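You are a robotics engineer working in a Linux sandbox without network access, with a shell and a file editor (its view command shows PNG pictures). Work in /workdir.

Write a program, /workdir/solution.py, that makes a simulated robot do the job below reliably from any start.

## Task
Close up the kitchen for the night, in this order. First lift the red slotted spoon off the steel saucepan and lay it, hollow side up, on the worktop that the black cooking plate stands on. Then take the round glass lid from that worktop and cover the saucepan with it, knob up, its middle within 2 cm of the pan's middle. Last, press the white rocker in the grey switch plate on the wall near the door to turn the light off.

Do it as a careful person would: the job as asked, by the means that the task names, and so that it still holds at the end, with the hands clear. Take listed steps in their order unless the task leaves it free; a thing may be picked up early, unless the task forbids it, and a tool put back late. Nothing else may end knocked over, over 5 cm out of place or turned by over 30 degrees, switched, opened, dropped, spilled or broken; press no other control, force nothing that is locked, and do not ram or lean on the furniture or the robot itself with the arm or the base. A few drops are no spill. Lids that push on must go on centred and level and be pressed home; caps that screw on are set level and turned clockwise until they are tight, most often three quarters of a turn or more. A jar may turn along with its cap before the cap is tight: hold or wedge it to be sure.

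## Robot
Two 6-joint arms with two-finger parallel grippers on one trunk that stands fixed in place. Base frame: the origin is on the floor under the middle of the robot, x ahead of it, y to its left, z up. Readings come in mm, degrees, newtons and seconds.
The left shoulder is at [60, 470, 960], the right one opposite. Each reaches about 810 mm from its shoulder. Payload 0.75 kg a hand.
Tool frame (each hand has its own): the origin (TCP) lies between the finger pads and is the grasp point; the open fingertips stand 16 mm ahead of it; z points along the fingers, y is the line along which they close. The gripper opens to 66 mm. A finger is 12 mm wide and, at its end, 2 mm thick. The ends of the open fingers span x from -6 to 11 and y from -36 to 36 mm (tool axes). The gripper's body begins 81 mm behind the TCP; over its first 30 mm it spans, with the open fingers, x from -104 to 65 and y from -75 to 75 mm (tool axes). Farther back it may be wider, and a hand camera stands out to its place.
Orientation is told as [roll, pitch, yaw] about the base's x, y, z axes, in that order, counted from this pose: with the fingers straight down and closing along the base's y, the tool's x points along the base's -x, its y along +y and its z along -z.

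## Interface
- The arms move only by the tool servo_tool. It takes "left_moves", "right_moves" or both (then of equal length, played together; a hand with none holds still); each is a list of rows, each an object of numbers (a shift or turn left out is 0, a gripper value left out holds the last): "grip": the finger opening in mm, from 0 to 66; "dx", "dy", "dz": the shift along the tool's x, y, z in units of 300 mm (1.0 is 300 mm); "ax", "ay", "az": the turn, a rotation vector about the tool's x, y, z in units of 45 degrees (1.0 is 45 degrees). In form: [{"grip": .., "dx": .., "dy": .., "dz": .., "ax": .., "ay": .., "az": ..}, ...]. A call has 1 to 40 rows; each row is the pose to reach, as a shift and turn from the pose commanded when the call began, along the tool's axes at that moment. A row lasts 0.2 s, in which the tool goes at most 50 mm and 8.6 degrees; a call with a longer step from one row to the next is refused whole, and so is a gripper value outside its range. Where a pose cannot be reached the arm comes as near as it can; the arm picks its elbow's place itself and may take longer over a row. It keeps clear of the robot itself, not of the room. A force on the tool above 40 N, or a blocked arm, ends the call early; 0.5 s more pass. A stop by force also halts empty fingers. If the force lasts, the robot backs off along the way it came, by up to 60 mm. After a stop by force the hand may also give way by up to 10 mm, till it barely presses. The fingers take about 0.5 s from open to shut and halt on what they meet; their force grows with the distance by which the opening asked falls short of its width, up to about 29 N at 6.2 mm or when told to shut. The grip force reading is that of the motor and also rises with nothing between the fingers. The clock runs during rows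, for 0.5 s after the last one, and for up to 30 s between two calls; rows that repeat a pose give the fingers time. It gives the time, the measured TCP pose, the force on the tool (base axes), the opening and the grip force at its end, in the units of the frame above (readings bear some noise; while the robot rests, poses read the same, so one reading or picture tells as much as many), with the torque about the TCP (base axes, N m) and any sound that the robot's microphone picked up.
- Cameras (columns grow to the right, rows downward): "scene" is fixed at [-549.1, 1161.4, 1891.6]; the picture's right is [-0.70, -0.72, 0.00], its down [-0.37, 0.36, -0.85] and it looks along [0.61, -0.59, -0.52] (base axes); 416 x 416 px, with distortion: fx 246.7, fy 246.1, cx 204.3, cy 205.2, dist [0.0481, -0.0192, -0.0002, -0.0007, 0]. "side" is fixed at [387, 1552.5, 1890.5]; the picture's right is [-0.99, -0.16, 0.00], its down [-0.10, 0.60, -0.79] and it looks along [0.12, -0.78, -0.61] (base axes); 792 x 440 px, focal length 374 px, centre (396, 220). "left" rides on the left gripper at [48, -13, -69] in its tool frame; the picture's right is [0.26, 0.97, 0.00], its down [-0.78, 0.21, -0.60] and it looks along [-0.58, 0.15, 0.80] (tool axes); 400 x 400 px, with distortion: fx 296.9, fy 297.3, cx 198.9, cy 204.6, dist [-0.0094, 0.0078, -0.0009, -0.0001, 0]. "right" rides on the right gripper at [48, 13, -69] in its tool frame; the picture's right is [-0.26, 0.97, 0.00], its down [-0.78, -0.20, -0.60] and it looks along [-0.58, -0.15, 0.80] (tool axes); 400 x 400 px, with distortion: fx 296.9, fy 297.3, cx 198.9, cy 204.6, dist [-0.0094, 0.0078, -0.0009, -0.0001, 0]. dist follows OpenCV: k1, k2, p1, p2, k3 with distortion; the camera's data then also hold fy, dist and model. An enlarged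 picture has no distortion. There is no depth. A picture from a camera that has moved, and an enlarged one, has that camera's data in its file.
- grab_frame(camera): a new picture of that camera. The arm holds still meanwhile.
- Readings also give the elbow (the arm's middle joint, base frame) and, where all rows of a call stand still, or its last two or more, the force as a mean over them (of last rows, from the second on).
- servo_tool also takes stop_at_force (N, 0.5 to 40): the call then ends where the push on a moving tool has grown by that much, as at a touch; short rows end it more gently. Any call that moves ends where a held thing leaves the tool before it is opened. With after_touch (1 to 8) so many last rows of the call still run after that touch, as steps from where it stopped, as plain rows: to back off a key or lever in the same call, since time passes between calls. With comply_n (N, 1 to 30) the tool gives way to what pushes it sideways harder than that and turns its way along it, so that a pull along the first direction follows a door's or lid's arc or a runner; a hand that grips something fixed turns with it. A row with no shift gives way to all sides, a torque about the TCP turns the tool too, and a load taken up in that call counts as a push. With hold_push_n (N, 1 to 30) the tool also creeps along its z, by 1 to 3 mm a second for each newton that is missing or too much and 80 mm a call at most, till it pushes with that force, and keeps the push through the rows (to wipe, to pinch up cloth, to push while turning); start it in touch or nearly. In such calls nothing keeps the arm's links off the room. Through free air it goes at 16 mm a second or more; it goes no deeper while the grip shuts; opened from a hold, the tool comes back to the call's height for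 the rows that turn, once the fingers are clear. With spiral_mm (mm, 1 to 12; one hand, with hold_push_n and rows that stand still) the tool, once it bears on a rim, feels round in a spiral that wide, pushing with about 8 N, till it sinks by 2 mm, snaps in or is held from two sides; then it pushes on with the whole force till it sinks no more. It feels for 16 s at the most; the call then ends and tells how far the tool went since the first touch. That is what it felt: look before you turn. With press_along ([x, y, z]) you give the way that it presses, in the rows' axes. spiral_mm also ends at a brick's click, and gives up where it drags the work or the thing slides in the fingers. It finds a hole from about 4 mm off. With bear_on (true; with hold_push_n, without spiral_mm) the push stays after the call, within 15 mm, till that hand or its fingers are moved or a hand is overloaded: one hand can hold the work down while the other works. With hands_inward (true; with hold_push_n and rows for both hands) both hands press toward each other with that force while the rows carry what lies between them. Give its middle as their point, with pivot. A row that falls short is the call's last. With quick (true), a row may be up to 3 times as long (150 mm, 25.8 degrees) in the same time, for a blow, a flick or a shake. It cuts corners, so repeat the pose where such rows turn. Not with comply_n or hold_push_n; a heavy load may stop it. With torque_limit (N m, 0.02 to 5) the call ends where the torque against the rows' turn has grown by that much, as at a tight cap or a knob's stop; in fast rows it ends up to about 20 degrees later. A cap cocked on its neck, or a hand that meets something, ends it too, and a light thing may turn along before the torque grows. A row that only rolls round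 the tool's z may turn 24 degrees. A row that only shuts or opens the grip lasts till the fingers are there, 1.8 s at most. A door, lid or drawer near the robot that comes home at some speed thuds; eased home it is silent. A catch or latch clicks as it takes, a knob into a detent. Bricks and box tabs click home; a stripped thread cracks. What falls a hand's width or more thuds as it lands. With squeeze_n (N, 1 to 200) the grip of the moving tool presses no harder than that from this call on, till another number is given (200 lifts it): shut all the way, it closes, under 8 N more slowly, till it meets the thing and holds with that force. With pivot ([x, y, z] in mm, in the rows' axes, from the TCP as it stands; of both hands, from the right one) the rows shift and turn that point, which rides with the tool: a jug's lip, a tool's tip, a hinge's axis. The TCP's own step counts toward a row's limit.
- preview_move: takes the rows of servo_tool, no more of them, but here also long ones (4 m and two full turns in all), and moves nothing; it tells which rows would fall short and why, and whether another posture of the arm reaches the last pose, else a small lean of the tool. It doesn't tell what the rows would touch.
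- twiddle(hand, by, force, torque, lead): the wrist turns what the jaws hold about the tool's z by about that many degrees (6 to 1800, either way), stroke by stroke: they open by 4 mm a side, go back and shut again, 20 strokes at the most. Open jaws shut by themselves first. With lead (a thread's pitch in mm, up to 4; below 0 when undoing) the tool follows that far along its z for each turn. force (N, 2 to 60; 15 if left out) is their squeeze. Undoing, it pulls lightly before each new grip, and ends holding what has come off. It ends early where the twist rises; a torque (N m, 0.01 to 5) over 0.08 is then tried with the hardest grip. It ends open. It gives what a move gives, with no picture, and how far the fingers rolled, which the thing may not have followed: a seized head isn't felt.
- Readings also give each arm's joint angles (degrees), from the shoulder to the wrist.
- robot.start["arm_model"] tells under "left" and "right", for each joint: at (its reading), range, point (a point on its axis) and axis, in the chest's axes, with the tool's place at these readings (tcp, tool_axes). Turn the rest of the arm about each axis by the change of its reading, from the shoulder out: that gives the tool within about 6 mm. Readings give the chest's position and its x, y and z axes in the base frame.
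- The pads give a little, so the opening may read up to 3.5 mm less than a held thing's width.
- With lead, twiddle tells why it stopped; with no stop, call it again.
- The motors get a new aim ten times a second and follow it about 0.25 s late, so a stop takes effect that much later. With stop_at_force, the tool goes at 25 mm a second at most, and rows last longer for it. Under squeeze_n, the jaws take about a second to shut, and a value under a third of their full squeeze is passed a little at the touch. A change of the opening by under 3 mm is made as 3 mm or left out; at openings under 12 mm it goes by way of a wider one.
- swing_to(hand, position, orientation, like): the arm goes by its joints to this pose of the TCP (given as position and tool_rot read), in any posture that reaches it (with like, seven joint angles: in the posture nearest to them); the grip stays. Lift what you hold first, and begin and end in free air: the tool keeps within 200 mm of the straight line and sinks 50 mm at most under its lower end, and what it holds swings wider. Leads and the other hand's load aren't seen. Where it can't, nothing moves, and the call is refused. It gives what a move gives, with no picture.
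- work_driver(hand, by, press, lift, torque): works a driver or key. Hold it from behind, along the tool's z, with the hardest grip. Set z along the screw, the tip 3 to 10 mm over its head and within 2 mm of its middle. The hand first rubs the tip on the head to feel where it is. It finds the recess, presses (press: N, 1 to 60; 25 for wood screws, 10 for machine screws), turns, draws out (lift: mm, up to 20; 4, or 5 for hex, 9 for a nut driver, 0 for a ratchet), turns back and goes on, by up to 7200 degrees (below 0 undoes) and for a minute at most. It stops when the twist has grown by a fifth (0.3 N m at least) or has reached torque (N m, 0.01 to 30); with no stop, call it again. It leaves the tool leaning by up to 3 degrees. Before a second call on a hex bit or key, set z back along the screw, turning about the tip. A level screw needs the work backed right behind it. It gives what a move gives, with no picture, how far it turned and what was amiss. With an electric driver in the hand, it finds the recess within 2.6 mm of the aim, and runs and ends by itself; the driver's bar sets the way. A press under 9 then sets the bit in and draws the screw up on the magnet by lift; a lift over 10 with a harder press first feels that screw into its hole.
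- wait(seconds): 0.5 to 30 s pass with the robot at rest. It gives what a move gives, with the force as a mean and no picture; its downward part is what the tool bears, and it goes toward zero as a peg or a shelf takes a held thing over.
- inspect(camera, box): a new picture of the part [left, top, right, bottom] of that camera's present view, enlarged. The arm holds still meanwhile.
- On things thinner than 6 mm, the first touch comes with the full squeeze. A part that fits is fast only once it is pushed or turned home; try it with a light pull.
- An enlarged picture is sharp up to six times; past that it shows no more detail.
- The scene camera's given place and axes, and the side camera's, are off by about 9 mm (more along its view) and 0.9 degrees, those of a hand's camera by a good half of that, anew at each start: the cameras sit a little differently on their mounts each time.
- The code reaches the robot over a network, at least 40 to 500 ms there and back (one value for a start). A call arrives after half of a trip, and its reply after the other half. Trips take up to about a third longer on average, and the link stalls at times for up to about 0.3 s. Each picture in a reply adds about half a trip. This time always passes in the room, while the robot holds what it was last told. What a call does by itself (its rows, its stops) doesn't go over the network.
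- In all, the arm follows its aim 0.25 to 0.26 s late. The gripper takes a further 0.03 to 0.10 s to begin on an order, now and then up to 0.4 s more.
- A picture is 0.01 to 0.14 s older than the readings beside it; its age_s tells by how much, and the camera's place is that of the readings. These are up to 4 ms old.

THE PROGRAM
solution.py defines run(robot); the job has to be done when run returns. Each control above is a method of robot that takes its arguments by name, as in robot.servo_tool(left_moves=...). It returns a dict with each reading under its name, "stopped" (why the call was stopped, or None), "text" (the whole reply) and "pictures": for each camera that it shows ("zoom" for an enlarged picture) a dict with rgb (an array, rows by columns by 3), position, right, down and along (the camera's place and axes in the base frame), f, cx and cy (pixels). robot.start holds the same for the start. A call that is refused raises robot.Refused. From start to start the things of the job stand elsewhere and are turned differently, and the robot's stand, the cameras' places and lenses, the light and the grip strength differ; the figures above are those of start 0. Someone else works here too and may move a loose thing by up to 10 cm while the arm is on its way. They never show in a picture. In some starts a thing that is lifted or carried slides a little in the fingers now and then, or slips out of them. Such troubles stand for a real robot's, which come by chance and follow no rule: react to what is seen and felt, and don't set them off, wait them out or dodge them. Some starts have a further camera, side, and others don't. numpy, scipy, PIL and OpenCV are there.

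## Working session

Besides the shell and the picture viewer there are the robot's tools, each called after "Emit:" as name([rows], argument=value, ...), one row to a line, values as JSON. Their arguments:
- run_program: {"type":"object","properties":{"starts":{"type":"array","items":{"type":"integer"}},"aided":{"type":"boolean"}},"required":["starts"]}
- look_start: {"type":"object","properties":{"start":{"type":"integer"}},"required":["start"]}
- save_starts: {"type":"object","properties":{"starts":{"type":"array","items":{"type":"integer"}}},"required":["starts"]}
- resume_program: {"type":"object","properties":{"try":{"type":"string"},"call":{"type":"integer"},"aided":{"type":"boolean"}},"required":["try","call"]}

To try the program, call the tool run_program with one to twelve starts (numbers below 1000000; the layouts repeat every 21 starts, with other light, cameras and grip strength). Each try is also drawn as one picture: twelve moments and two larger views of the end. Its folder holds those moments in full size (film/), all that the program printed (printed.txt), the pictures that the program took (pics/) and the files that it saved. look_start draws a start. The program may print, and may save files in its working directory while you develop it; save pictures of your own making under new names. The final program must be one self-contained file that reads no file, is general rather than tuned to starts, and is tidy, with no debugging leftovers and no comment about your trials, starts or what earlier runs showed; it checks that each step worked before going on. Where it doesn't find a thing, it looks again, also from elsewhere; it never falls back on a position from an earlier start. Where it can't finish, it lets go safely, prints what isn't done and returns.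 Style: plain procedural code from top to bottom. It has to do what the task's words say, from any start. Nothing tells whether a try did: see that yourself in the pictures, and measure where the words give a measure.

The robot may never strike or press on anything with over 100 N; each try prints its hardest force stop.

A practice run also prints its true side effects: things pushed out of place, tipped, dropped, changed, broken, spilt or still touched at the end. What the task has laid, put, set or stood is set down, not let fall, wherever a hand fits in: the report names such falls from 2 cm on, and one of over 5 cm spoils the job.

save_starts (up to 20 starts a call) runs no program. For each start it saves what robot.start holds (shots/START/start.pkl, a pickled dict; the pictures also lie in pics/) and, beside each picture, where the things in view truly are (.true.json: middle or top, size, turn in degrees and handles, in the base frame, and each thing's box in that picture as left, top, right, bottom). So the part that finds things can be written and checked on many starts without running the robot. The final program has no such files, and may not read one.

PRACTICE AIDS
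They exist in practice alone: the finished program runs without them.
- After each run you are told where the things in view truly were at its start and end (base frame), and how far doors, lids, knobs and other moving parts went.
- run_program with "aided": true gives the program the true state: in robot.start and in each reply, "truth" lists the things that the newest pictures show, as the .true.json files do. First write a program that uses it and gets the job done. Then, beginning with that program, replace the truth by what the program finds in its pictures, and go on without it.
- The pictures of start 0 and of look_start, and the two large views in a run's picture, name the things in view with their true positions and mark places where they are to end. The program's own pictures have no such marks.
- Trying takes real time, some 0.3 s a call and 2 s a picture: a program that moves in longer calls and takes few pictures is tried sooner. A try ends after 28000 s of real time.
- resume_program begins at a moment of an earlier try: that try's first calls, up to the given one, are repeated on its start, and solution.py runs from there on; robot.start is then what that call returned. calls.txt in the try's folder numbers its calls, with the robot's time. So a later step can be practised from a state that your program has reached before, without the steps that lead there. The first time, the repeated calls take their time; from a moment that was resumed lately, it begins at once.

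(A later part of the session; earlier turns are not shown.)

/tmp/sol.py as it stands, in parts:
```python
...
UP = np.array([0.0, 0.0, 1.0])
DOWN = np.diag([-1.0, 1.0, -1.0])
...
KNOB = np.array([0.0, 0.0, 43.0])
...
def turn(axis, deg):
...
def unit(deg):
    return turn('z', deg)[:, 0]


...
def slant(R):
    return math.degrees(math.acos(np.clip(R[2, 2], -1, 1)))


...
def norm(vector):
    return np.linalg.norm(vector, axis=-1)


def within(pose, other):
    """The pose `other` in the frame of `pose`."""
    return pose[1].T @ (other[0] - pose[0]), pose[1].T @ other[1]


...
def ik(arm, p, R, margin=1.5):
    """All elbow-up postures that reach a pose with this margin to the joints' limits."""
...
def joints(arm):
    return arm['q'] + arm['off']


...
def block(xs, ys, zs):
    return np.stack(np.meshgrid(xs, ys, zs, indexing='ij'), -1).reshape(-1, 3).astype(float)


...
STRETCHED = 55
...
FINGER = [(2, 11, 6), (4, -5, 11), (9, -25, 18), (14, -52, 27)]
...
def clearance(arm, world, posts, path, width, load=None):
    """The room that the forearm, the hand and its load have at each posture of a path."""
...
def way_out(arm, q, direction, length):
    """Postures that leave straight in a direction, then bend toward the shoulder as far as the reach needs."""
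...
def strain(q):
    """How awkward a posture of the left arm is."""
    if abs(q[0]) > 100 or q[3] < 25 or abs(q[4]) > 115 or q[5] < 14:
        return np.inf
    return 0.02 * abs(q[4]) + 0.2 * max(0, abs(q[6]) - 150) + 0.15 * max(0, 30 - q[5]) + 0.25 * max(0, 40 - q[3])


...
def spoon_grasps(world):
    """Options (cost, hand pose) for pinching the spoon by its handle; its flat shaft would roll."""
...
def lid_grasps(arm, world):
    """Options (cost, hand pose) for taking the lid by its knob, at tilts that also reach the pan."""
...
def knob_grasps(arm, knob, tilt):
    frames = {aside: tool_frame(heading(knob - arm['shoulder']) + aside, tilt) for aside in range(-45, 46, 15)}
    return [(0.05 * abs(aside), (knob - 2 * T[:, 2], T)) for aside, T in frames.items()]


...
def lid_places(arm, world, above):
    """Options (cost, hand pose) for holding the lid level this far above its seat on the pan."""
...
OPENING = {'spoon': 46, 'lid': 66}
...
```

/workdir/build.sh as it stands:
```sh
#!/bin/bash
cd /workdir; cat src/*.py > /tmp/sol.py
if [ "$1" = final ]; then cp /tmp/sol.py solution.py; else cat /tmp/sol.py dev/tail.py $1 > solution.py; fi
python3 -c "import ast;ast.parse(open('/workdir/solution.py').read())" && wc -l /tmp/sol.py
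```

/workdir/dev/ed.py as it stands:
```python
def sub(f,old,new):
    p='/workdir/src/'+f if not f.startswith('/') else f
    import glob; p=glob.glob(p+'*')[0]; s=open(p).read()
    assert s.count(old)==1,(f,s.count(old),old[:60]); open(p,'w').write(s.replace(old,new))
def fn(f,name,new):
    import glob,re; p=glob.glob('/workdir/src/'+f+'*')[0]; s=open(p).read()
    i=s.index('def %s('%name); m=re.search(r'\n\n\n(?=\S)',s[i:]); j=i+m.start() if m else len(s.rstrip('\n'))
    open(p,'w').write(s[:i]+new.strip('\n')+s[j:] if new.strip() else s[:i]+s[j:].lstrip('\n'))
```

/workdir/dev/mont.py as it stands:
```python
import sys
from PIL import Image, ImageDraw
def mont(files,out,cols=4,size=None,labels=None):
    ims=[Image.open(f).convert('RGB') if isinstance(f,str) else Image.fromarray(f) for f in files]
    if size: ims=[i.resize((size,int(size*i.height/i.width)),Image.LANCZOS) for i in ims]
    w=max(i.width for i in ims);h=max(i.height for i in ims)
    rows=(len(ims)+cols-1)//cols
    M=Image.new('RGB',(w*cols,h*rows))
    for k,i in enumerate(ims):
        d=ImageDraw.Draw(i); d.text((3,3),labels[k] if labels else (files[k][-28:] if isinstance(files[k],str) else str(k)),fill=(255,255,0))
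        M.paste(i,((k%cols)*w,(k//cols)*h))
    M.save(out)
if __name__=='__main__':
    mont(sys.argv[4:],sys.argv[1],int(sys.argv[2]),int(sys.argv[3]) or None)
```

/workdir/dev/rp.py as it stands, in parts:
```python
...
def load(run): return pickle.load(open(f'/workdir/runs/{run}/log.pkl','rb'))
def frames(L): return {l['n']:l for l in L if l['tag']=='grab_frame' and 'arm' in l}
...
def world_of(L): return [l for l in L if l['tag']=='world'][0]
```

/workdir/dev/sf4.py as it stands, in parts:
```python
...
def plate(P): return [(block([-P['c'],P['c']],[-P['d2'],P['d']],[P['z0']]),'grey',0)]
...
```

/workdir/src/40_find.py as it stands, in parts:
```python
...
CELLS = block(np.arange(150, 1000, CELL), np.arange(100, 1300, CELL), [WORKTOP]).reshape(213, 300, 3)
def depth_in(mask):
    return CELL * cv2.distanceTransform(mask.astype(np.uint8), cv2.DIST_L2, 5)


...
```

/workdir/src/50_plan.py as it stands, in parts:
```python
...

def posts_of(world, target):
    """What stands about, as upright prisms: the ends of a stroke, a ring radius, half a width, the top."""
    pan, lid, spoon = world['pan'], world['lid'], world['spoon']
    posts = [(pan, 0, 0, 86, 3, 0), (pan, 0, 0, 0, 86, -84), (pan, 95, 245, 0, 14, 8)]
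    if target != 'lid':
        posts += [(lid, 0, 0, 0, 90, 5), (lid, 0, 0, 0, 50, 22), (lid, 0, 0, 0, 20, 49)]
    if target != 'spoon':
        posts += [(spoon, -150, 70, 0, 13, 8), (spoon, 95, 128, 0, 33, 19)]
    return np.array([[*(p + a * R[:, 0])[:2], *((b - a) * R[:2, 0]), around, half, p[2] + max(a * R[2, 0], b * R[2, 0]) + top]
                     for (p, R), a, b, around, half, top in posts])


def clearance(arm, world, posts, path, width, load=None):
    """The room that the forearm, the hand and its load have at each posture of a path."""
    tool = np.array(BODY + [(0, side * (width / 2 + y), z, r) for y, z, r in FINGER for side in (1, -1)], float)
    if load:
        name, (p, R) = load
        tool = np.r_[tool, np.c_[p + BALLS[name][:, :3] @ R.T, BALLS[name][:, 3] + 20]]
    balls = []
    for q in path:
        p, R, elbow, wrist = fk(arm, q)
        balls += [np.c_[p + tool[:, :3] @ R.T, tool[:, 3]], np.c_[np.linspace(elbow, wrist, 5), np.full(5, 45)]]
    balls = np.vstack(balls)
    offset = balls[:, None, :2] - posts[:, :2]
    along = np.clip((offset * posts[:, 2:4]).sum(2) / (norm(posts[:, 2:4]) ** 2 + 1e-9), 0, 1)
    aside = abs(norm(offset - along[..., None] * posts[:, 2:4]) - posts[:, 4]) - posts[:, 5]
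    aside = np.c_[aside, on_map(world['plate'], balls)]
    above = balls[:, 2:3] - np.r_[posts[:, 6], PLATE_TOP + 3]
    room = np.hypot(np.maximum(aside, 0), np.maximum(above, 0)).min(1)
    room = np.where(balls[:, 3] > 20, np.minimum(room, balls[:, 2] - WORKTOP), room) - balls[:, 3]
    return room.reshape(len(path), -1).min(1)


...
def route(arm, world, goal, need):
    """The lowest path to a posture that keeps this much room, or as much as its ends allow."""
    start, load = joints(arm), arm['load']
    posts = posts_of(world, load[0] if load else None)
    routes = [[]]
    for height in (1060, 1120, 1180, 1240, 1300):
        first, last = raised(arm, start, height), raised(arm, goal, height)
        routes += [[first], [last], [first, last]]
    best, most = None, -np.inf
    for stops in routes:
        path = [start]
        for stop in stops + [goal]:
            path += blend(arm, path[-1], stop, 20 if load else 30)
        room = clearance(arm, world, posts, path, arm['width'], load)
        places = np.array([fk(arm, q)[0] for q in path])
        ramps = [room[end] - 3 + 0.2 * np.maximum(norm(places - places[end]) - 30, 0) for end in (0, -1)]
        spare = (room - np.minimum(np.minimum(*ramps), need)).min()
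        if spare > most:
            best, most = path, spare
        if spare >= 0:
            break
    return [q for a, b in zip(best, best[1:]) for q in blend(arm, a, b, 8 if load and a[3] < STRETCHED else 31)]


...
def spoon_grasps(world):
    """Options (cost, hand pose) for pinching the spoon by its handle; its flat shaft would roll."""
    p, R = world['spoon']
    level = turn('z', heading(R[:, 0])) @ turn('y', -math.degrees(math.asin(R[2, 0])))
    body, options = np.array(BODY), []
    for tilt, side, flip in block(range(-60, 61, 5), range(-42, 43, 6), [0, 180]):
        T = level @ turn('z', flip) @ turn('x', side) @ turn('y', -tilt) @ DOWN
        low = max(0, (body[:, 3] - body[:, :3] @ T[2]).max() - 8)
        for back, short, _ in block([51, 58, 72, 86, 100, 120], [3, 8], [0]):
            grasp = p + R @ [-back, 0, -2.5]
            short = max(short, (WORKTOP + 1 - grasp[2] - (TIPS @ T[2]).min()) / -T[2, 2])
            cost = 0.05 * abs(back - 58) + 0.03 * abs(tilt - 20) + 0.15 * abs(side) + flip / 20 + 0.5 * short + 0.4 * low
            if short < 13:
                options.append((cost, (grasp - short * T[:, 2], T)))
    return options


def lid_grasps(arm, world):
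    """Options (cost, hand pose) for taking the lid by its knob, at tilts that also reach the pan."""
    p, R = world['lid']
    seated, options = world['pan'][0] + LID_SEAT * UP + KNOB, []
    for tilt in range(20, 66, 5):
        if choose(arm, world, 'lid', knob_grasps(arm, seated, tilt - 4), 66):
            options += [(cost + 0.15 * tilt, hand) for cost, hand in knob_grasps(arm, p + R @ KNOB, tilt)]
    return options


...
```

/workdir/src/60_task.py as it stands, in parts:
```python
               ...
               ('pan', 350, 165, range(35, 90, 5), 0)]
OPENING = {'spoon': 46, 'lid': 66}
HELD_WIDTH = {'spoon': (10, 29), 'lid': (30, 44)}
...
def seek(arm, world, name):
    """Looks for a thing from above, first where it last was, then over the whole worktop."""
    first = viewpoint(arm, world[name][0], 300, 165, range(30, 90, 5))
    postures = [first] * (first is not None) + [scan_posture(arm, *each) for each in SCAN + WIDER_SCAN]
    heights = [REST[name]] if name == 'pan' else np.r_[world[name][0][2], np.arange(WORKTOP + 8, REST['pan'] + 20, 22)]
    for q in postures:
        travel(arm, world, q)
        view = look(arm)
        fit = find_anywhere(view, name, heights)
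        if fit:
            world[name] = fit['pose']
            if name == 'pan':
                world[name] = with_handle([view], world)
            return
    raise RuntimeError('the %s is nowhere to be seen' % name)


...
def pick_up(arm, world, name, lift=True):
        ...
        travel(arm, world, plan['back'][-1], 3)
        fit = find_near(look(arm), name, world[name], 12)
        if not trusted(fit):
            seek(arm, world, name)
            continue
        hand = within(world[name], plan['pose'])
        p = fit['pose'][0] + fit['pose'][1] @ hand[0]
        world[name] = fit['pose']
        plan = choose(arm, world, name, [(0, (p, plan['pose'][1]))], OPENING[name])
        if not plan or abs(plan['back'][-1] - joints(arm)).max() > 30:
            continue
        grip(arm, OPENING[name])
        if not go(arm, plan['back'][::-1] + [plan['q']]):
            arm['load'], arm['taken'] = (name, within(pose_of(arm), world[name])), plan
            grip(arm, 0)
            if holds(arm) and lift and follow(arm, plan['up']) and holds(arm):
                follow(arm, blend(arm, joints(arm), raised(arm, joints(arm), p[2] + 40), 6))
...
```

```bash
cd /workdir; cat > /tmp/a.py <<'E'
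exec(open('/workdir/dev/rp.py').read())
for run,a,b in (('021_start10',47,63),('021_start12',55,64),('021_start14',50,62)):
    L=load(run); print(run)
    for l in L:
        if l['tag']=='servo_tool' and a<=l['n']<=b:
            print(l['n'],len(l['kw']['left_moves']),np.array(l['left_position']),np.array(l['left_joint angles'])[[1,3,5]],np.array(l['left_ft_force']),(l['stopped'] or '')[:20])
print(np.array(L[0]['arm_model']['left']['range']))
arm=frames(L)[43]['arm']; print(arm['upper'],arm['fore'],arm['hand'],arm['shoulder'],arm['lean'],arm['bend'])
E
python3 /tmp/a.py; ls shots | head -50 | tr '\n' ' '
```

```text
021_start10
47 40 [ 532.7  386.5 1183.7] [13.5 51.2 91.4] [-21.5   4.6 -21.6] 
48 13 [ 584.7  377.3 1163.6] [27.5 33.1 95.7] [-28.7   5.1 -23.4] 
50 4 [ 587.4  376.1 1165.5] [ 32.1  24.  101.3] [-24.1   3.8 -19.5] 
52 6 [ 584.8  380.4 1150. ] [28.4 33.6 96.8] [13.5 -2.5 10.7] stopped in row 6 (le
53 3 [ 581.2  380.  1157.5] [27.1 34.6 96.2] [12.5 -1.9  9.2] stopped in row 3 (le
54 2 [ 582.5  379.6 1153.5] [26.7 36.  95.2] [34.5 -6.2 17.2] 
55 1 [ 577.5  379.8 1160. ] [26.2 35.5 96.2] [  2.3   0.  -11.3] 
57 6 [ 579.9  377.8 1183.4] [ 29.7  24.8 100.8] [-25.1   5.3 -21.9] 
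58 1 [ 589.7  378.7 1162. ] [30.8 27.2 99. ] [ 6.7 -1.6  6.5] 
60 4 [ 588.6  378.  1137.7] [26.  40.6 91. ] [34.2 -6.3 15.1] 
61 3 [ 588.5  377.3 1124.3] [24.3 46.2 87.1] [33.9 -6.5 13.5] 
62 4 [ 587.1  376.6 1130.7] [23.6 46.3 86.9] [24.6 -4.4 11.3] 
63 8 [ 568.3  380.  1181.1] [25.1 33.3 98.2] [-26.2   4.5 -20.2] 
021_start12
55 23 [ 614.1  400.5 1155.4] [29.8 32.1 90.4] [-26.    3.4 -18.4] 
57 4 [ 610.2  405.3 1154.8] [32.  27.5 95.1] [-18.5   2.7 -15.3] 
59 5 [ 629.4  400.7 1129.9] [36.9 23.8 94.4] [ 4.6 -1.1  5.4] 
60 1 [ 632.   399.4 1125.6] [38.4 21.8 95.3] [-10.2   1.4  -3.6] 
61 1 [ 636.4  398.2 1129.2] [38.5 21.4 93.9] [-1.4  0.4 -6.1] 
62 3 [ 631.8  398.7 1123.9] [34.1 30.6 89.3] [ 3.2 -0.2  3.4] stopped in row 3 (le
63 4 [ 632.6  398.5 1117.6] [34.  32.  88.6] [-7.3  0.7 -7. ] 
64 9 [ 589.9  404.5 1169.9] [23.4 39.9 89.2] [23.8 -4.  12.3] 
021_start14
50 40 [ 593.8  522.7 1163.3] [29.3 29.8 97.3] [-30.6  -2.3 -24. ] 
51 11 [ 608.9  447.6 1155.2] [32.9 25.3 97.8] [-28.4   1.3 -21.1] 
53 4 [ 602.9  444.8 1147.9] [30.6 30.6 96.3] [-12.5   0.2  -9.2] stopped in row 4 (le
54 2 [ 602.6  445.2 1149.1] [29.6 32.4 94.9] [-24.5   1.6 -18. ] stopped in row 2 (le
55 2 [ 599.6  445.4 1150.8] [29.6 31.8 95.9] [ -0.5   0.1 -13.9] 
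56 1 [ 596.1  445.7 1160.1] [29.  31.1 96.6] [22.3 -0.4  7.4] 
58 4 [ 605.3  445.6 1133.7] [26.7 40.8 88.7] [19.3 -0.6  2.1] 
59 1 [ 605.6  445.7 1136.3] [27.2 39.5 89.5] [-28.6   2.2 -20.7] 
60 1 [ 606.3  445.2 1133.2] [27.6 39.2 89.8] [-30.3   1.  -22.7] 
61 3 [ 609.7  446.6 1121.4] [26.5 43.5 86.1] [36.1 -1.5 15.2] 
62 4 [ 607.8  446.4 1129.3] [25.3 44.3 85.2] [24.6 -0.9  9.5] 
[[-175.  175.]
 [-104.   70.]
 [   0.    0.]
 [   2.  178.]
 [-175.  175.]
 [-105.  126.]
 [-175.  175.]]
305.8661308481212 299.9106867052256 199.70425633921775 [ 60.1 469.8 960. ] 11.240494238938123 -89.99703144178825
0 1 10 11 12 13 14 15 16 17 18 19 2 20 21 22 23 24 25 26 27 28 29 3 30 31 32 33 34 35 36 37 38 39 4 5 6 7 8 9 
```

```bash
cd /workdir; cat > /tmp/lay.py <<'E'
import json,glob,numpy as np
LAY={}
for s in range(21):
    T={}
    for f in glob.glob(f'/workdir/shots/{s}/**/*.true.json',recursive=True):
        d=json.load(open(f)); d=d if isinstance(d,list) else d.get('things',d)
        for t in d: T[t['name']]=t
    p=T['saucepan']; c=np.array(p['centre'])[:2]-83*np.array([np.cos(np.radians(p['yaw'])),np.sin(np.radians(p['yaw']))])
    LAY[s]=dict(pan=c,yaw=p['yaw'],spoon=T['slotted spoon']['centre'][:2],syaw=T['slotted spoon']['yaw'],lid=T['saucepan lid']['centre'][:2],plate=T.get('induction plate',{}).get('centre'))
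if __name__=='__main__':
    for s,l in LAY.items(): print(s,l['pan'].round(),l['yaw'],l['spoon'],l['syaw'],l['lid'],l['plate'])
E
python3 /tmp/lay.py
```

```text
0 [660. 456.] -180.0 [642.0, 442.0] 40.0 [544.0, 987.0] [623.0, 500.0, 942.0]
1 [663. 532.] -138.0 [660.0, 509.0] 82.0 [489.0, 989.0] [573.0, 500.0, 942.0]
2 [612. 430.] 171.0 [592.0, 418.0] 31.0 [489.0, 870.0] [573.0, 500.0, 942.0]
3 [661. 489.] -172.0 [646.0, 471.0] 48.0 [552.0, 905.0] [623.0, 450.0, 942.0]
4 [512. 465.] -15.0 [533.0, 475.0] -155.0 [485.0, 988.0] [573.0, 500.0, 942.0]
5 [619. 366.] -175.0 [602.0, 350.0] 45.0 [421.0, 812.0] [573.0, 400.0, 942.0]
6 [551. 429.] 110.0 [531.0, 441.0] -30.0 [492.0, 965.0] [573.0, 500.0, 942.0]
7 [531. 550.] -69.0 [551.0, 539.0] 151.0 [512.0, 773.0] [573.0, 500.0, 942.0]
8 [670. 555.] -71.0 [690.0, 544.0] 149.0 [565.0, 934.0] [673.0, 500.0, 942.0]
9 [588. 349.] 135.0 [565.0, 352.0] -5.0 [452.0, 838.0] [573.0, 400.0, 942.0]
10 [588. 378.] 135.0 [565.0, 380.0] -5.0 [389.0, 942.0] [573.0, 450.0, 942.0]
11 [625. 437.] -171.0 [609.0, 419.0] 49.0 [392.0, 730.0] [573.0, 400.0, 942.0]
12 [624. 400.] -152.0 [616.0, 378.0] 68.0 [528.0, 798.0] [573.0, 400.0, 942.0]
13 [615. 456.] -165.0 [602.0, 438.0] 55.0 [481.0, 874.0] [573.0, 500.0, 942.0]
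14 [609. 445.] -145.0 [603.0, 422.0] 75.0 [531.0, 857.0] [573.0, 400.0, 942.0]
15 [611. 511.] -151.0 [603.0, 489.0] 69.0 [394.0, 937.0] [573.0, 500.0, 942.0]
16 [667. 404.] 150.0 [644.0, 401.0] 10.0 [494.0, 841.0] [623.0, 450.0, 942.0]
17 [706. 374.] -178.0 [688.0, 358.0] 42.0 [508.0, 883.0] [673.0, 400.0, 942.0]
18 [520. 431.] 72.0 [511.0, 453.0] -68.0 [474.0, 806.0] [573.0, 500.0, 942.0]
19 [611. 538.] -128.0 [612.0, 516.0] 93.0 [466.0, 843.0] [573.0, 500.0, 942.0]
20 [534. 549.] -86.0 [550.0, 532.0] 134.0 [431.0, 863.0] [573.0, 500.0, 942.0]
```

```bash
cd /workdir; cp -r src /tmp/src_bak_021; cat > /tmp/e.py <<'E'
exec(open('/workdir/dev/ed.py').read())
fn('50','posts_of','''
def posts_of(arm, world, target=None):
    """What stands about, as upright prisms.

    Each has the ends of a stroke, a ring radius, half a width, its top, and whether the fingers may come to it.
    """
    prisms = {'pan': [(0, 0, 86, 3, 0), (0, 0, 0, 86, -84), (95, 245, 0, 14, 8)],
              'lid': [(0, 0, 0, 90, 5), (0, 0, 0, 50, 22), (0, 0, 0, 20, 49)],
              'spoon': [(-150, 70, 0, 13, 8), (95, 128, 0, 33, 19)]}
    posts = []
    for name in prisms:
        p, R = world[name]
        for a, b, around, half, top in [] if arm['load'] and arm['load'][0] == name else prisms[name]:
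            top += p[2] + max(a * R[2, 0], b * R[2, 0])
            posts.append([*(p + a * R[:, 0])[:2], *((b - a) * R[:2, 0]), around, half, top, name == target])
    return np.array(posts)
''')
sub('50',"""    room = np.hypot(np.maximum(aside, 0), np.maximum(above, 0)).min(1)
""","""    room = np.hypot(np.maximum(aside, 0), np.maximum(above, 0))
    room = np.where((balls[:, 3:] <= FINGER[-1][2]) & (np.r_[posts[:, 7], 0] > 0), np.inf, room).min(1)
""")
fn('50','choose','''
def choose(arm, world, target, options, width, graze=2):
    """The cheapest of the options (cost, hand pose) that the open hand can reach, lift from and back out of.

    The hand may use up `graze` mm of its margin.
    """
    posts, best, least = posts_of(arm, world, target), None, np.inf
    for cost, (p, R) in sorted(options, key=lambda option: option[0]):
        if cost >= least:
            break
        for q in ik(arm, p, R, 5):
            total = cost + strain(q) + 0.1 * max(0, abs(q[6] - arm['q'][6]) - 250)
            if total >= least or clearance(arm, world, posts, [q], width)[0] < -graze:
                continue
            up, back = way_out(arm, q, UP, 40), way_out(arm, q, -R[:, 2], 55)
            if not up or not back:
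                continue
            room = clearance(arm, world, posts, [q] + (up + back)[::-2], width).min()
            total += 0.2 * max(0, 15 - room) + max(0, -room)
            total += (0.3 if target == 'lid' else 0.1) * max(0, STRETCHED - min(each[3] for each in up + back))
            if room >= -graze and total < least:
                best, least = dict(q=q, pose=(p, R), up=up, back=back, cost=total), total
    return best
''')
sub('50',"posts = posts_of(world, load[0] if load else None)","posts = posts_of(arm, world)")
sub('50',"""        if choose(arm, world, 'lid', knob_grasps(arm, seated, tilt - 4), 66):
            options += [(cost + 0.15 * tilt, hand) for cost, hand in knob_grasps(arm, p + R @ KNOB, tilt)]
""","""        plan = choose(arm, world, 'lid', knob_grasps(arm, seated, tilt - 4), 66)
        if plan:
            options += [(cost + plan['cost'] + 0.15 * tilt, hand) for cost, hand in knob_grasps(arm, p + R @ KNOB, tilt)]
""")
sub('60',"[(0, (p, plan['pose'][1]))], OPENING[name])","[(0, (p, plan['pose'][1]))], OPENING[name], 6)")
sub('60',"OPENING = {'spoon': 46,","OPENING = {'spoon': 40,")
E
python3 /tmp/e.py
cat > /tmp/feas.py <<'E'
exec(open('/workdir/dev/rp.py').read()); sys.path.insert(0,'/tmp')
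from lay import LAY
L=load('021_start8'); W=world_of(L); arm=W['arm']; arm['off']=np.zeros(7); arm['q']=np.array([-6,20,0,60,0,60,150.])
def world_for(pan,yaw,lid,plate):
    w=dict(pan=(np.r_[pan,1064.],turn('z',yaw)),lid=(np.r_[lid,919.],np.eye(3)))
    w['spoon']=(np.r_[pan,1075.]-23*unit(yaw+220),turn('z',yaw+220))
    w['plate']=depth_in(~((abs(CELLS[...,0]-plate[0])<175)&(abs(CELLS[...,1]-plate[1])<145)))
    return w
def report(w):
    t=time.time(); p=choose(arm,w,'spoon',spoon_grasps(w),OPENING['spoon']); s='none'
    if p:
        h=within(w['spoon'],p['pose']); room=clearance(arm,w,posts_of(arm,w,'spoon'),[p['q']]+p['up']+p['back'],OPENING['spoon']).min()
        s='q%s at%s tilt%.0f side%.0f room%.0f q3min%.0f cost%.1f'%(p['q'][[1,3,4,5,6]].round().astype(int),h[0][[0,2]].round(),180-slant(p['pose'][1]),np.degrees(np.arcsin(p['pose'][1][2,1])),room,min(q[3] for q in p['up']+p['back']),p['cost'])
    return s+' %.1fs'%(time.time()-t)
def report_lid(w):
    w=dict(w,spoon=(np.array([500,700,918.]),np.eye(3)) if w['lid'][0][1]>830 else (np.array([500,1000,918.]),np.eye(3)))
    p=choose(arm,w,'lid',lid_grasps(arm,w),66)
    if not p: return 'none'
    a=dict(arm,load=('lid',within(p['pose'],w['lid'])))
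    r=choose(a,w,'lid',lid_places(a,w,1.5),66)
    return 'tilt%.0f q3 %.0f'%(180-slant(p['pose'][1]),p['q'][3])+(' place q3 %.0f up %.0f'%(r['q'][3],r['up'][-1][3]) if r else ' NO PLACE')
if __name__=='__main__':
    for s,l in LAY.items():
        w=world_for(l['pan'],l['yaw'],l['lid'],l['plate'])
        print(s,report(w),'|',report_lid(w))
E
python3 /tmp/feas.py
```

```text
0 q[ 22  60 -21  84  58] at[-101.    0.] tilt25 side0 room15 q3min49 cost4.8 0.3s | tilt55 q3 58 place q3 76 up 68
1 q[ 34  40 -10  82  91] at[-87.   0.] tilt26 side-24 room14 q3min29 cost9.8 0.5s | tilt50 q3 67 place q3 68 up 58
2 q[ 15  69 -11  86  47] at[-87.   0.] tilt15 side0 room14 q3min58 cost3.4 0.2s | tilt40 q3 86 place q3 71 up 61
3 q[ 22  61 -20  81  65] at[-101.    0.] tilt26 side-6 room15 q3min49 cost5.6 0.4s | tilt50 q3 73 place q3 69 up 60
4 q[  21   62  -11   74 -154] at[-71.   0.] tilt25 side0 room4 q3min51 cost12.7 0.4s | tilt45 q3 62 place q3 101 up 93
5 q[ 19  64 -15  79  74] at[-87.   0.] tilt23 side-12 room13 q3min54 cost5.5 0.4s | tilt40 q3 109 place q3 67 up 56
6 q[  2  86   6  84 -35] at[-87.   0.] tilt10 side0 room15 q3min75 cost3.3 0.2s | tilt40 q3 61 place q3 87 up 79
7 q[ 32  43   6  85 145] at[-85.   0.] tilt21 side-6 room13 q3min32 cost7.8 0.4s | tilt25 q3 82 place q3 74 up 63
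8 none 0.3s | tilt55 q3 68 place q3 71 up 62
9 q[ 8 78 -2 85 11] at[-87.   0.] tilt10 side0 room15 q3min67 cost3.3 0.2s | tilt40 q3 99 place q3 75 up 65
10 q[ 0 90 -3 71  8] at[-87.   0.] tilt20 side0 room14 q3min81 cost3.2 0.2s | tilt35 q3 84 place q3 70 up 59
11 q[ 20  64 -22  82  72] at[-87.   0.] tilt26 side-6 room13 q3min54 cost5.0 0.4s | tilt40 q3 125 place q3 67 up 57
12 q[ 23  59 -10  74  93] at[-87.   0.] tilt26 side-24 room14 q3min48 cost8.0 0.6s | tilt40 q3 90 place q3 66 up 56
13 q[ 20  63 -23  85  77] at[-87.   0.] tilt26 side-6 room13 q3min52 cost5.1 0.4s | tilt40 q3 86 place q3 71 up 61
14 q[ 20  64 -12  73  97] at[-87.   0.] tilt26 side-24 room14 q3min53 cost7.5 0.6s | tilt40 q3 78 place q3 72 up 63
15 q[ 22  60 -18  84  85] at[-87.   0.] tilt23 side-12 room13 q3min49 cost6.1 0.6s | tilt40 q3 89 place q3 72 up 62
16 q[17 67 -8 78 23] at[-87.   0.] tilt20 side0 room14 q3min56 cost3.3 0.2s | tilt55 q3 95 place q3 73 up 64
17 q[22 64 -5 59 68] at[-101.   -0.] tilt36 side-30 room18 q3min54 cost8.3 0.5s | tilt60 q3 87 place q3 64 up 55
18 q[ 12  73  10  94 -80] at[-87.   0.] tilt10 side0 room15 q3min59 cost3.4 0.2s | tilt20 q3 79 place q3 72 up 61
19 q[ 26  54 -15  79 104] at[-87.   0.] tilt26 side-24 room14 q3min40 cost8.8 0.6s | tilt40 q3 95 place q3 71 up 61
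20 q[ 34  39  16  94 131] at[-85.   0.] tilt20 side0 room15 q3min26 cost7.7 0.5s | tilt25 q3 83 place q3 73 up 62
```

```bash
cd /workdir; cat > /tmp/f2.py <<'E'
exec(open('/tmp/feas.py').read().split("if __name__")[0])
l=LAY[8]; w=world_for(l['pan'],l['yaw'],l['lid'],l['plate'])
p,R=w['spoon']; posts=posts_of(arm,w,'spoon'); posts0=posts[:-2]
res=[]
for tilt,side,flip in block(range(-80,81,5),range(-60,61,6),[0,180]):
    T=R@turn('z',flip)@turn('x',side)@turn('y',-tilt)@DOWN
    for back,short,_ in block([-20,10,30,48,52,58,72,86,100],[3,8,11],[0]):
        g=p+R@[-back,0,-2.5]-short*T[:,2]
        for q in ik(arm,g,T,3):
            if abs(q[0])<100 and abs(q[4])<120:
                res.append((back,short,tilt,side,flip,q[3],q[5],q[6],clearance(arm,w,posts,[q],40)[0],clearance(arm,w,posts0,[q],40)[0]))
res=np.array(res)
for back in np.unique(res[:,0]):
    for ms in (24,36,48):
        r=res[(res[:,0]==back)&(res[:,8]>-3)&(abs(res[:,3])<=ms)&(res[:,1]<=8)]
        if len(r): print(ms,r[r[:,5].argmax()])
E
python3 /tmp/f2.py
```

```text
24 [-20.    8.  -25.  -24.    0.   46.8  67.5 136.5  -2.2  24.1]
36 [-20.    8.  -20.  -36.    0.   54.9  60.1 143.8   0.6  12.5]
48 [-20.    8.  -15.  -48.    0.   61.5  56.  155.6   0.2   0.2]
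24 [ 10.    8.  -25.  -24.    0.   29.9  75.  138.3  -2.2  26.1]
36 [ 10.    8.  -20.  -36.    0.   41.7  65.9 143.7   0.5  13.1]
48 [ 10.    8.   20.   48.  180.   56.7  52.8 -26.7   0.1   0.1]
24 [ 30.    8.   30.   24.  180.   28.8  71.  -42.8  -2.3  14.5]
36 [ 30.    8.   30.   36.  180.   48.7  53.4 -40.4  -2.1   9.8]
48 [ 30.    8.   30.   42.  180.   55.4  46.5 -36.9  -1.3   3.7]
24 [ 48.    8.   35.   24.  180.   28.8  66.4 -44.4  -1.9   1.8]
36 [ 48.    8.   35.   36.  180.   47.9  49.1 -43.4  -2.2  -1.1]
48 [ 48.    8.   35.   42.  180.   54.4  42.1 -40.6  -2.2  -2.2]
24 [ 52.    8.   35.   24.  180.   24.7  68.3 -43.9  -2.1  -2.1]
36 [ 52.    8.   35.   30.  180.   37.6  58.  -44.4  -2.2  -1.8]
48 [ 52.    8.   35.   30.  180.   37.6  58.  -44.4  -2.2  -1.8]
```

```bash
cd /workdir; cat > /tmp/e.py <<'E'
exec(open('/workdir/dev/ed.py').read())
sub('50',"width, graze=2):","width, graze=4):")
sub('50',"(0.3 if target == 'lid' else 0.1)","(0.2 if target == 'lid' else 0.1)")
sub('50',"""            options += [(cost + plan['cost'] + 0.15 * tilt, hand) for cost, hand in knob_grasps(arm, p + R @ KNOB, tilt)]
""","""            extra = plan['cost'] + 0.15 * tilt + 0.3 * max(0, tilt - 40)
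            options += [(cost + extra, hand) for cost, hand in knob_grasps(arm, p + R @ KNOB, tilt)]
""")
sub('50',"block([51, 58, 72, 86, 100, 120], [3, 8], [0])","block([48, 52, 58, 72, 86, 100, 120], [3, 8], [0])")
sub('60',"""        world[name] = fit['pose']
        plan = choose(arm, world, name, [(0, (p, plan['pose'][1]))], OPENING[name], 6)
        if not plan or abs(plan['back'][-1] - joints(arm)).max() > 30:
            continue
""","""        moved, world[name] = norm(p - plan['pose'][0]) > 9, fit['pose']
        plan = choose(arm, world, name, [(0, (p, plan['pose'][1]))], OPENING[name], graze=12)
        if moved or not plan or abs(plan['back'][-1] - joints(arm)).max() > 30:
            continue
""")
E
python3 /tmp/e.py; python3 /tmp/feas.py; cat > /tmp/f3.py <<'E'
exec(open('/tmp/feas.py').read().split("if __name__")[0])
l=LAY[8]
for dx,dy in ((0,0),(-8,0),(8,0),(15,0),(0,12),(0,-12),(-5,4)):
    w=world_for(l['pan']+[dx,dy],l['yaw'],l['lid'],l['plate']); print(dx,dy,report(w))
for x in (600,640,670,700):
    print(x,''.join('.' if report(world_for(np.array([x,500]),yaw-220,l['lid'],(x-30,470))).startswith('none') else '#' for yaw in range(0,360,15)))
E
python3 /tmp/f3.py
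```

```text
0 q[ 22  60 -21  84  58] at[-101.    0.] tilt25 side0 room15 q3min49 cost4.8 0.4s | tilt50 q3 51 place q3 70 up 60
1 q[ 34  40 -10  82  91] at[-87.   0.] tilt26 side-24 room14 q3min29 cost9.8 0.7s | tilt45 q3 61 place q3 61 up 49
2 q[ 15  69 -11  86  47] at[-87.   0.] tilt15 side0 room14 q3min58 cost3.4 0.3s | tilt40 q3 86 place q3 71 up 61
3 q[ 22  61 -20  81  65] at[-101.    0.] tilt26 side-6 room15 q3min49 cost5.6 0.6s | tilt45 q3 68 place q3 62 up 51
4 q[  21   62  -11   74 -154] at[-71.   0.] tilt25 side0 room4 q3min51 cost12.7 0.7s | tilt40 q3 55 place q3 96 up 88
5 q[ 19  64 -15  79  74] at[-87.   0.] tilt23 side-12 room13 q3min54 cost5.5 0.6s | tilt40 q3 109 place q3 67 up 56
6 q[  2  86   6  84 -35] at[-87.   0.] tilt10 side0 room15 q3min75 cost3.3 0.3s | tilt40 q3 61 place q3 87 up 79
7 q[ 32  43   6  85 145] at[-85.   0.] tilt21 side-6 room13 q3min32 cost7.8 0.7s | tilt25 q3 82 place q3 74 up 63
8 q[ 38  40   0  57 -45] at[-43.   3.] tilt45 side30 room-2 q3min32 cost26.4 0.3s | tilt50 q3 62 place q3 64 up 54
9 q[ 8 78 -2 85 11] at[-87.   0.] tilt10 side0 room15 q3min67 cost3.3 0.3s | tilt35 q3 94 place q3 68 up 57
10 q[ 0 90 -3 71  8] at[-87.   0.] tilt20 side0 room14 q3min81 cost3.2 0.3s | tilt35 q3 84 place q3 70 up 59
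11 q[ 20  64 -22  82  72] at[-87.   0.] tilt26 side-6 room13 q3min54 cost5.0 0.6s | tilt40 q3 125 place q3 67 up 57
12 q[ 23  59 -10  74  93] at[-87.   0.] tilt26 side-24 room14 q3min48 cost8.0 0.9s | tilt40 q3 90 place q3 66 up 56
13 q[ 20  63 -23  85  77] at[-87.   0.] tilt26 side-6 room13 q3min52 cost5.1 0.6s | tilt40 q3 86 place q3 71 up 61
14 q[ 20  64 -12  73  97] at[-87.   0.] tilt26 side-24 room14 q3min53 cost7.5 0.9s | tilt40 q3 78 place q3 72 up 63
15 q[ 22  60 -18  84  85] at[-87.   0.] tilt23 side-12 room13 q3min49 cost6.1 0.9s | tilt40 q3 89 place q3 72 up 62
16 q[17 67 -8 78 23] at[-87.   0.] tilt20 side0 room14 q3min56 cost3.3 0.3s | tilt40 q3 90 place q3 50 up 34
17 q[22 64 -5 59 68] at[-101.   -0.] tilt36 side-30 room18 q3min54 cost8.3 0.6s | tilt50 q3 88 place q3 49 up 33
18 q[ 12  73  10  94 -80] at[-87.   0.] tilt10 side0 room15 q3min59 cost3.4 0.3s | tilt20 q3 79 place q3 72 up 61
19 q[ 26  54 -15  79 104] at[-87.   0.] tilt26 side-24 room14 q3min40 cost8.8 0.9s | tilt40 q3 95 place q3 71 up 61
20 q[ 34  39  16  94 131] at[-85.   0.] tilt20 side0 room15 q3min26 cost7.7 0.9s | tilt25 q3 83 place q3 73 up 62
0 0 q[ 38  40   0  57 -45] at[-43.   3.] tilt45 side30 room-2 q3min32 cost26.4 0.4s
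-8 0 q[ 40  35  -5  64 -41] at[-44.   4.] tilt41 side30 room-0 q3min29 cost25.2 0.4s
8 0 q[ 37  43  -6  51 -44] at[-43.   3.] tilt48 side36 room-2 q3min26 cost28.0 0.3s
15 0 q[ 40  39  -6  53 -44] at[-43.   3.] tilt48 side36 room-2 q3min31 cost27.9 0.3s
0 12 q[ 39  39   1  57 -46] at[-43.   3.] tilt45 side30 room-2 q3min31 cost26.7 0.3s
0 -12 q[ 38  40  -1  57 -43] at[-43.   3.] tilt45 side30 room-2 q3min32 cost26.4 0.3s
-5 4 q[ 37  43   0  56 -45] at[-43.   3.] tilt45 side30 room-2 q3min36 cost26.0 0.4s
600 ########################
640 ########################
670 ############.###########
700 ###########....#########
```

```bash
cd /workdir; ./build.sh; wc -l solution.py
```

```text
1292 /tmp/sol.py
1354 solution.py
```

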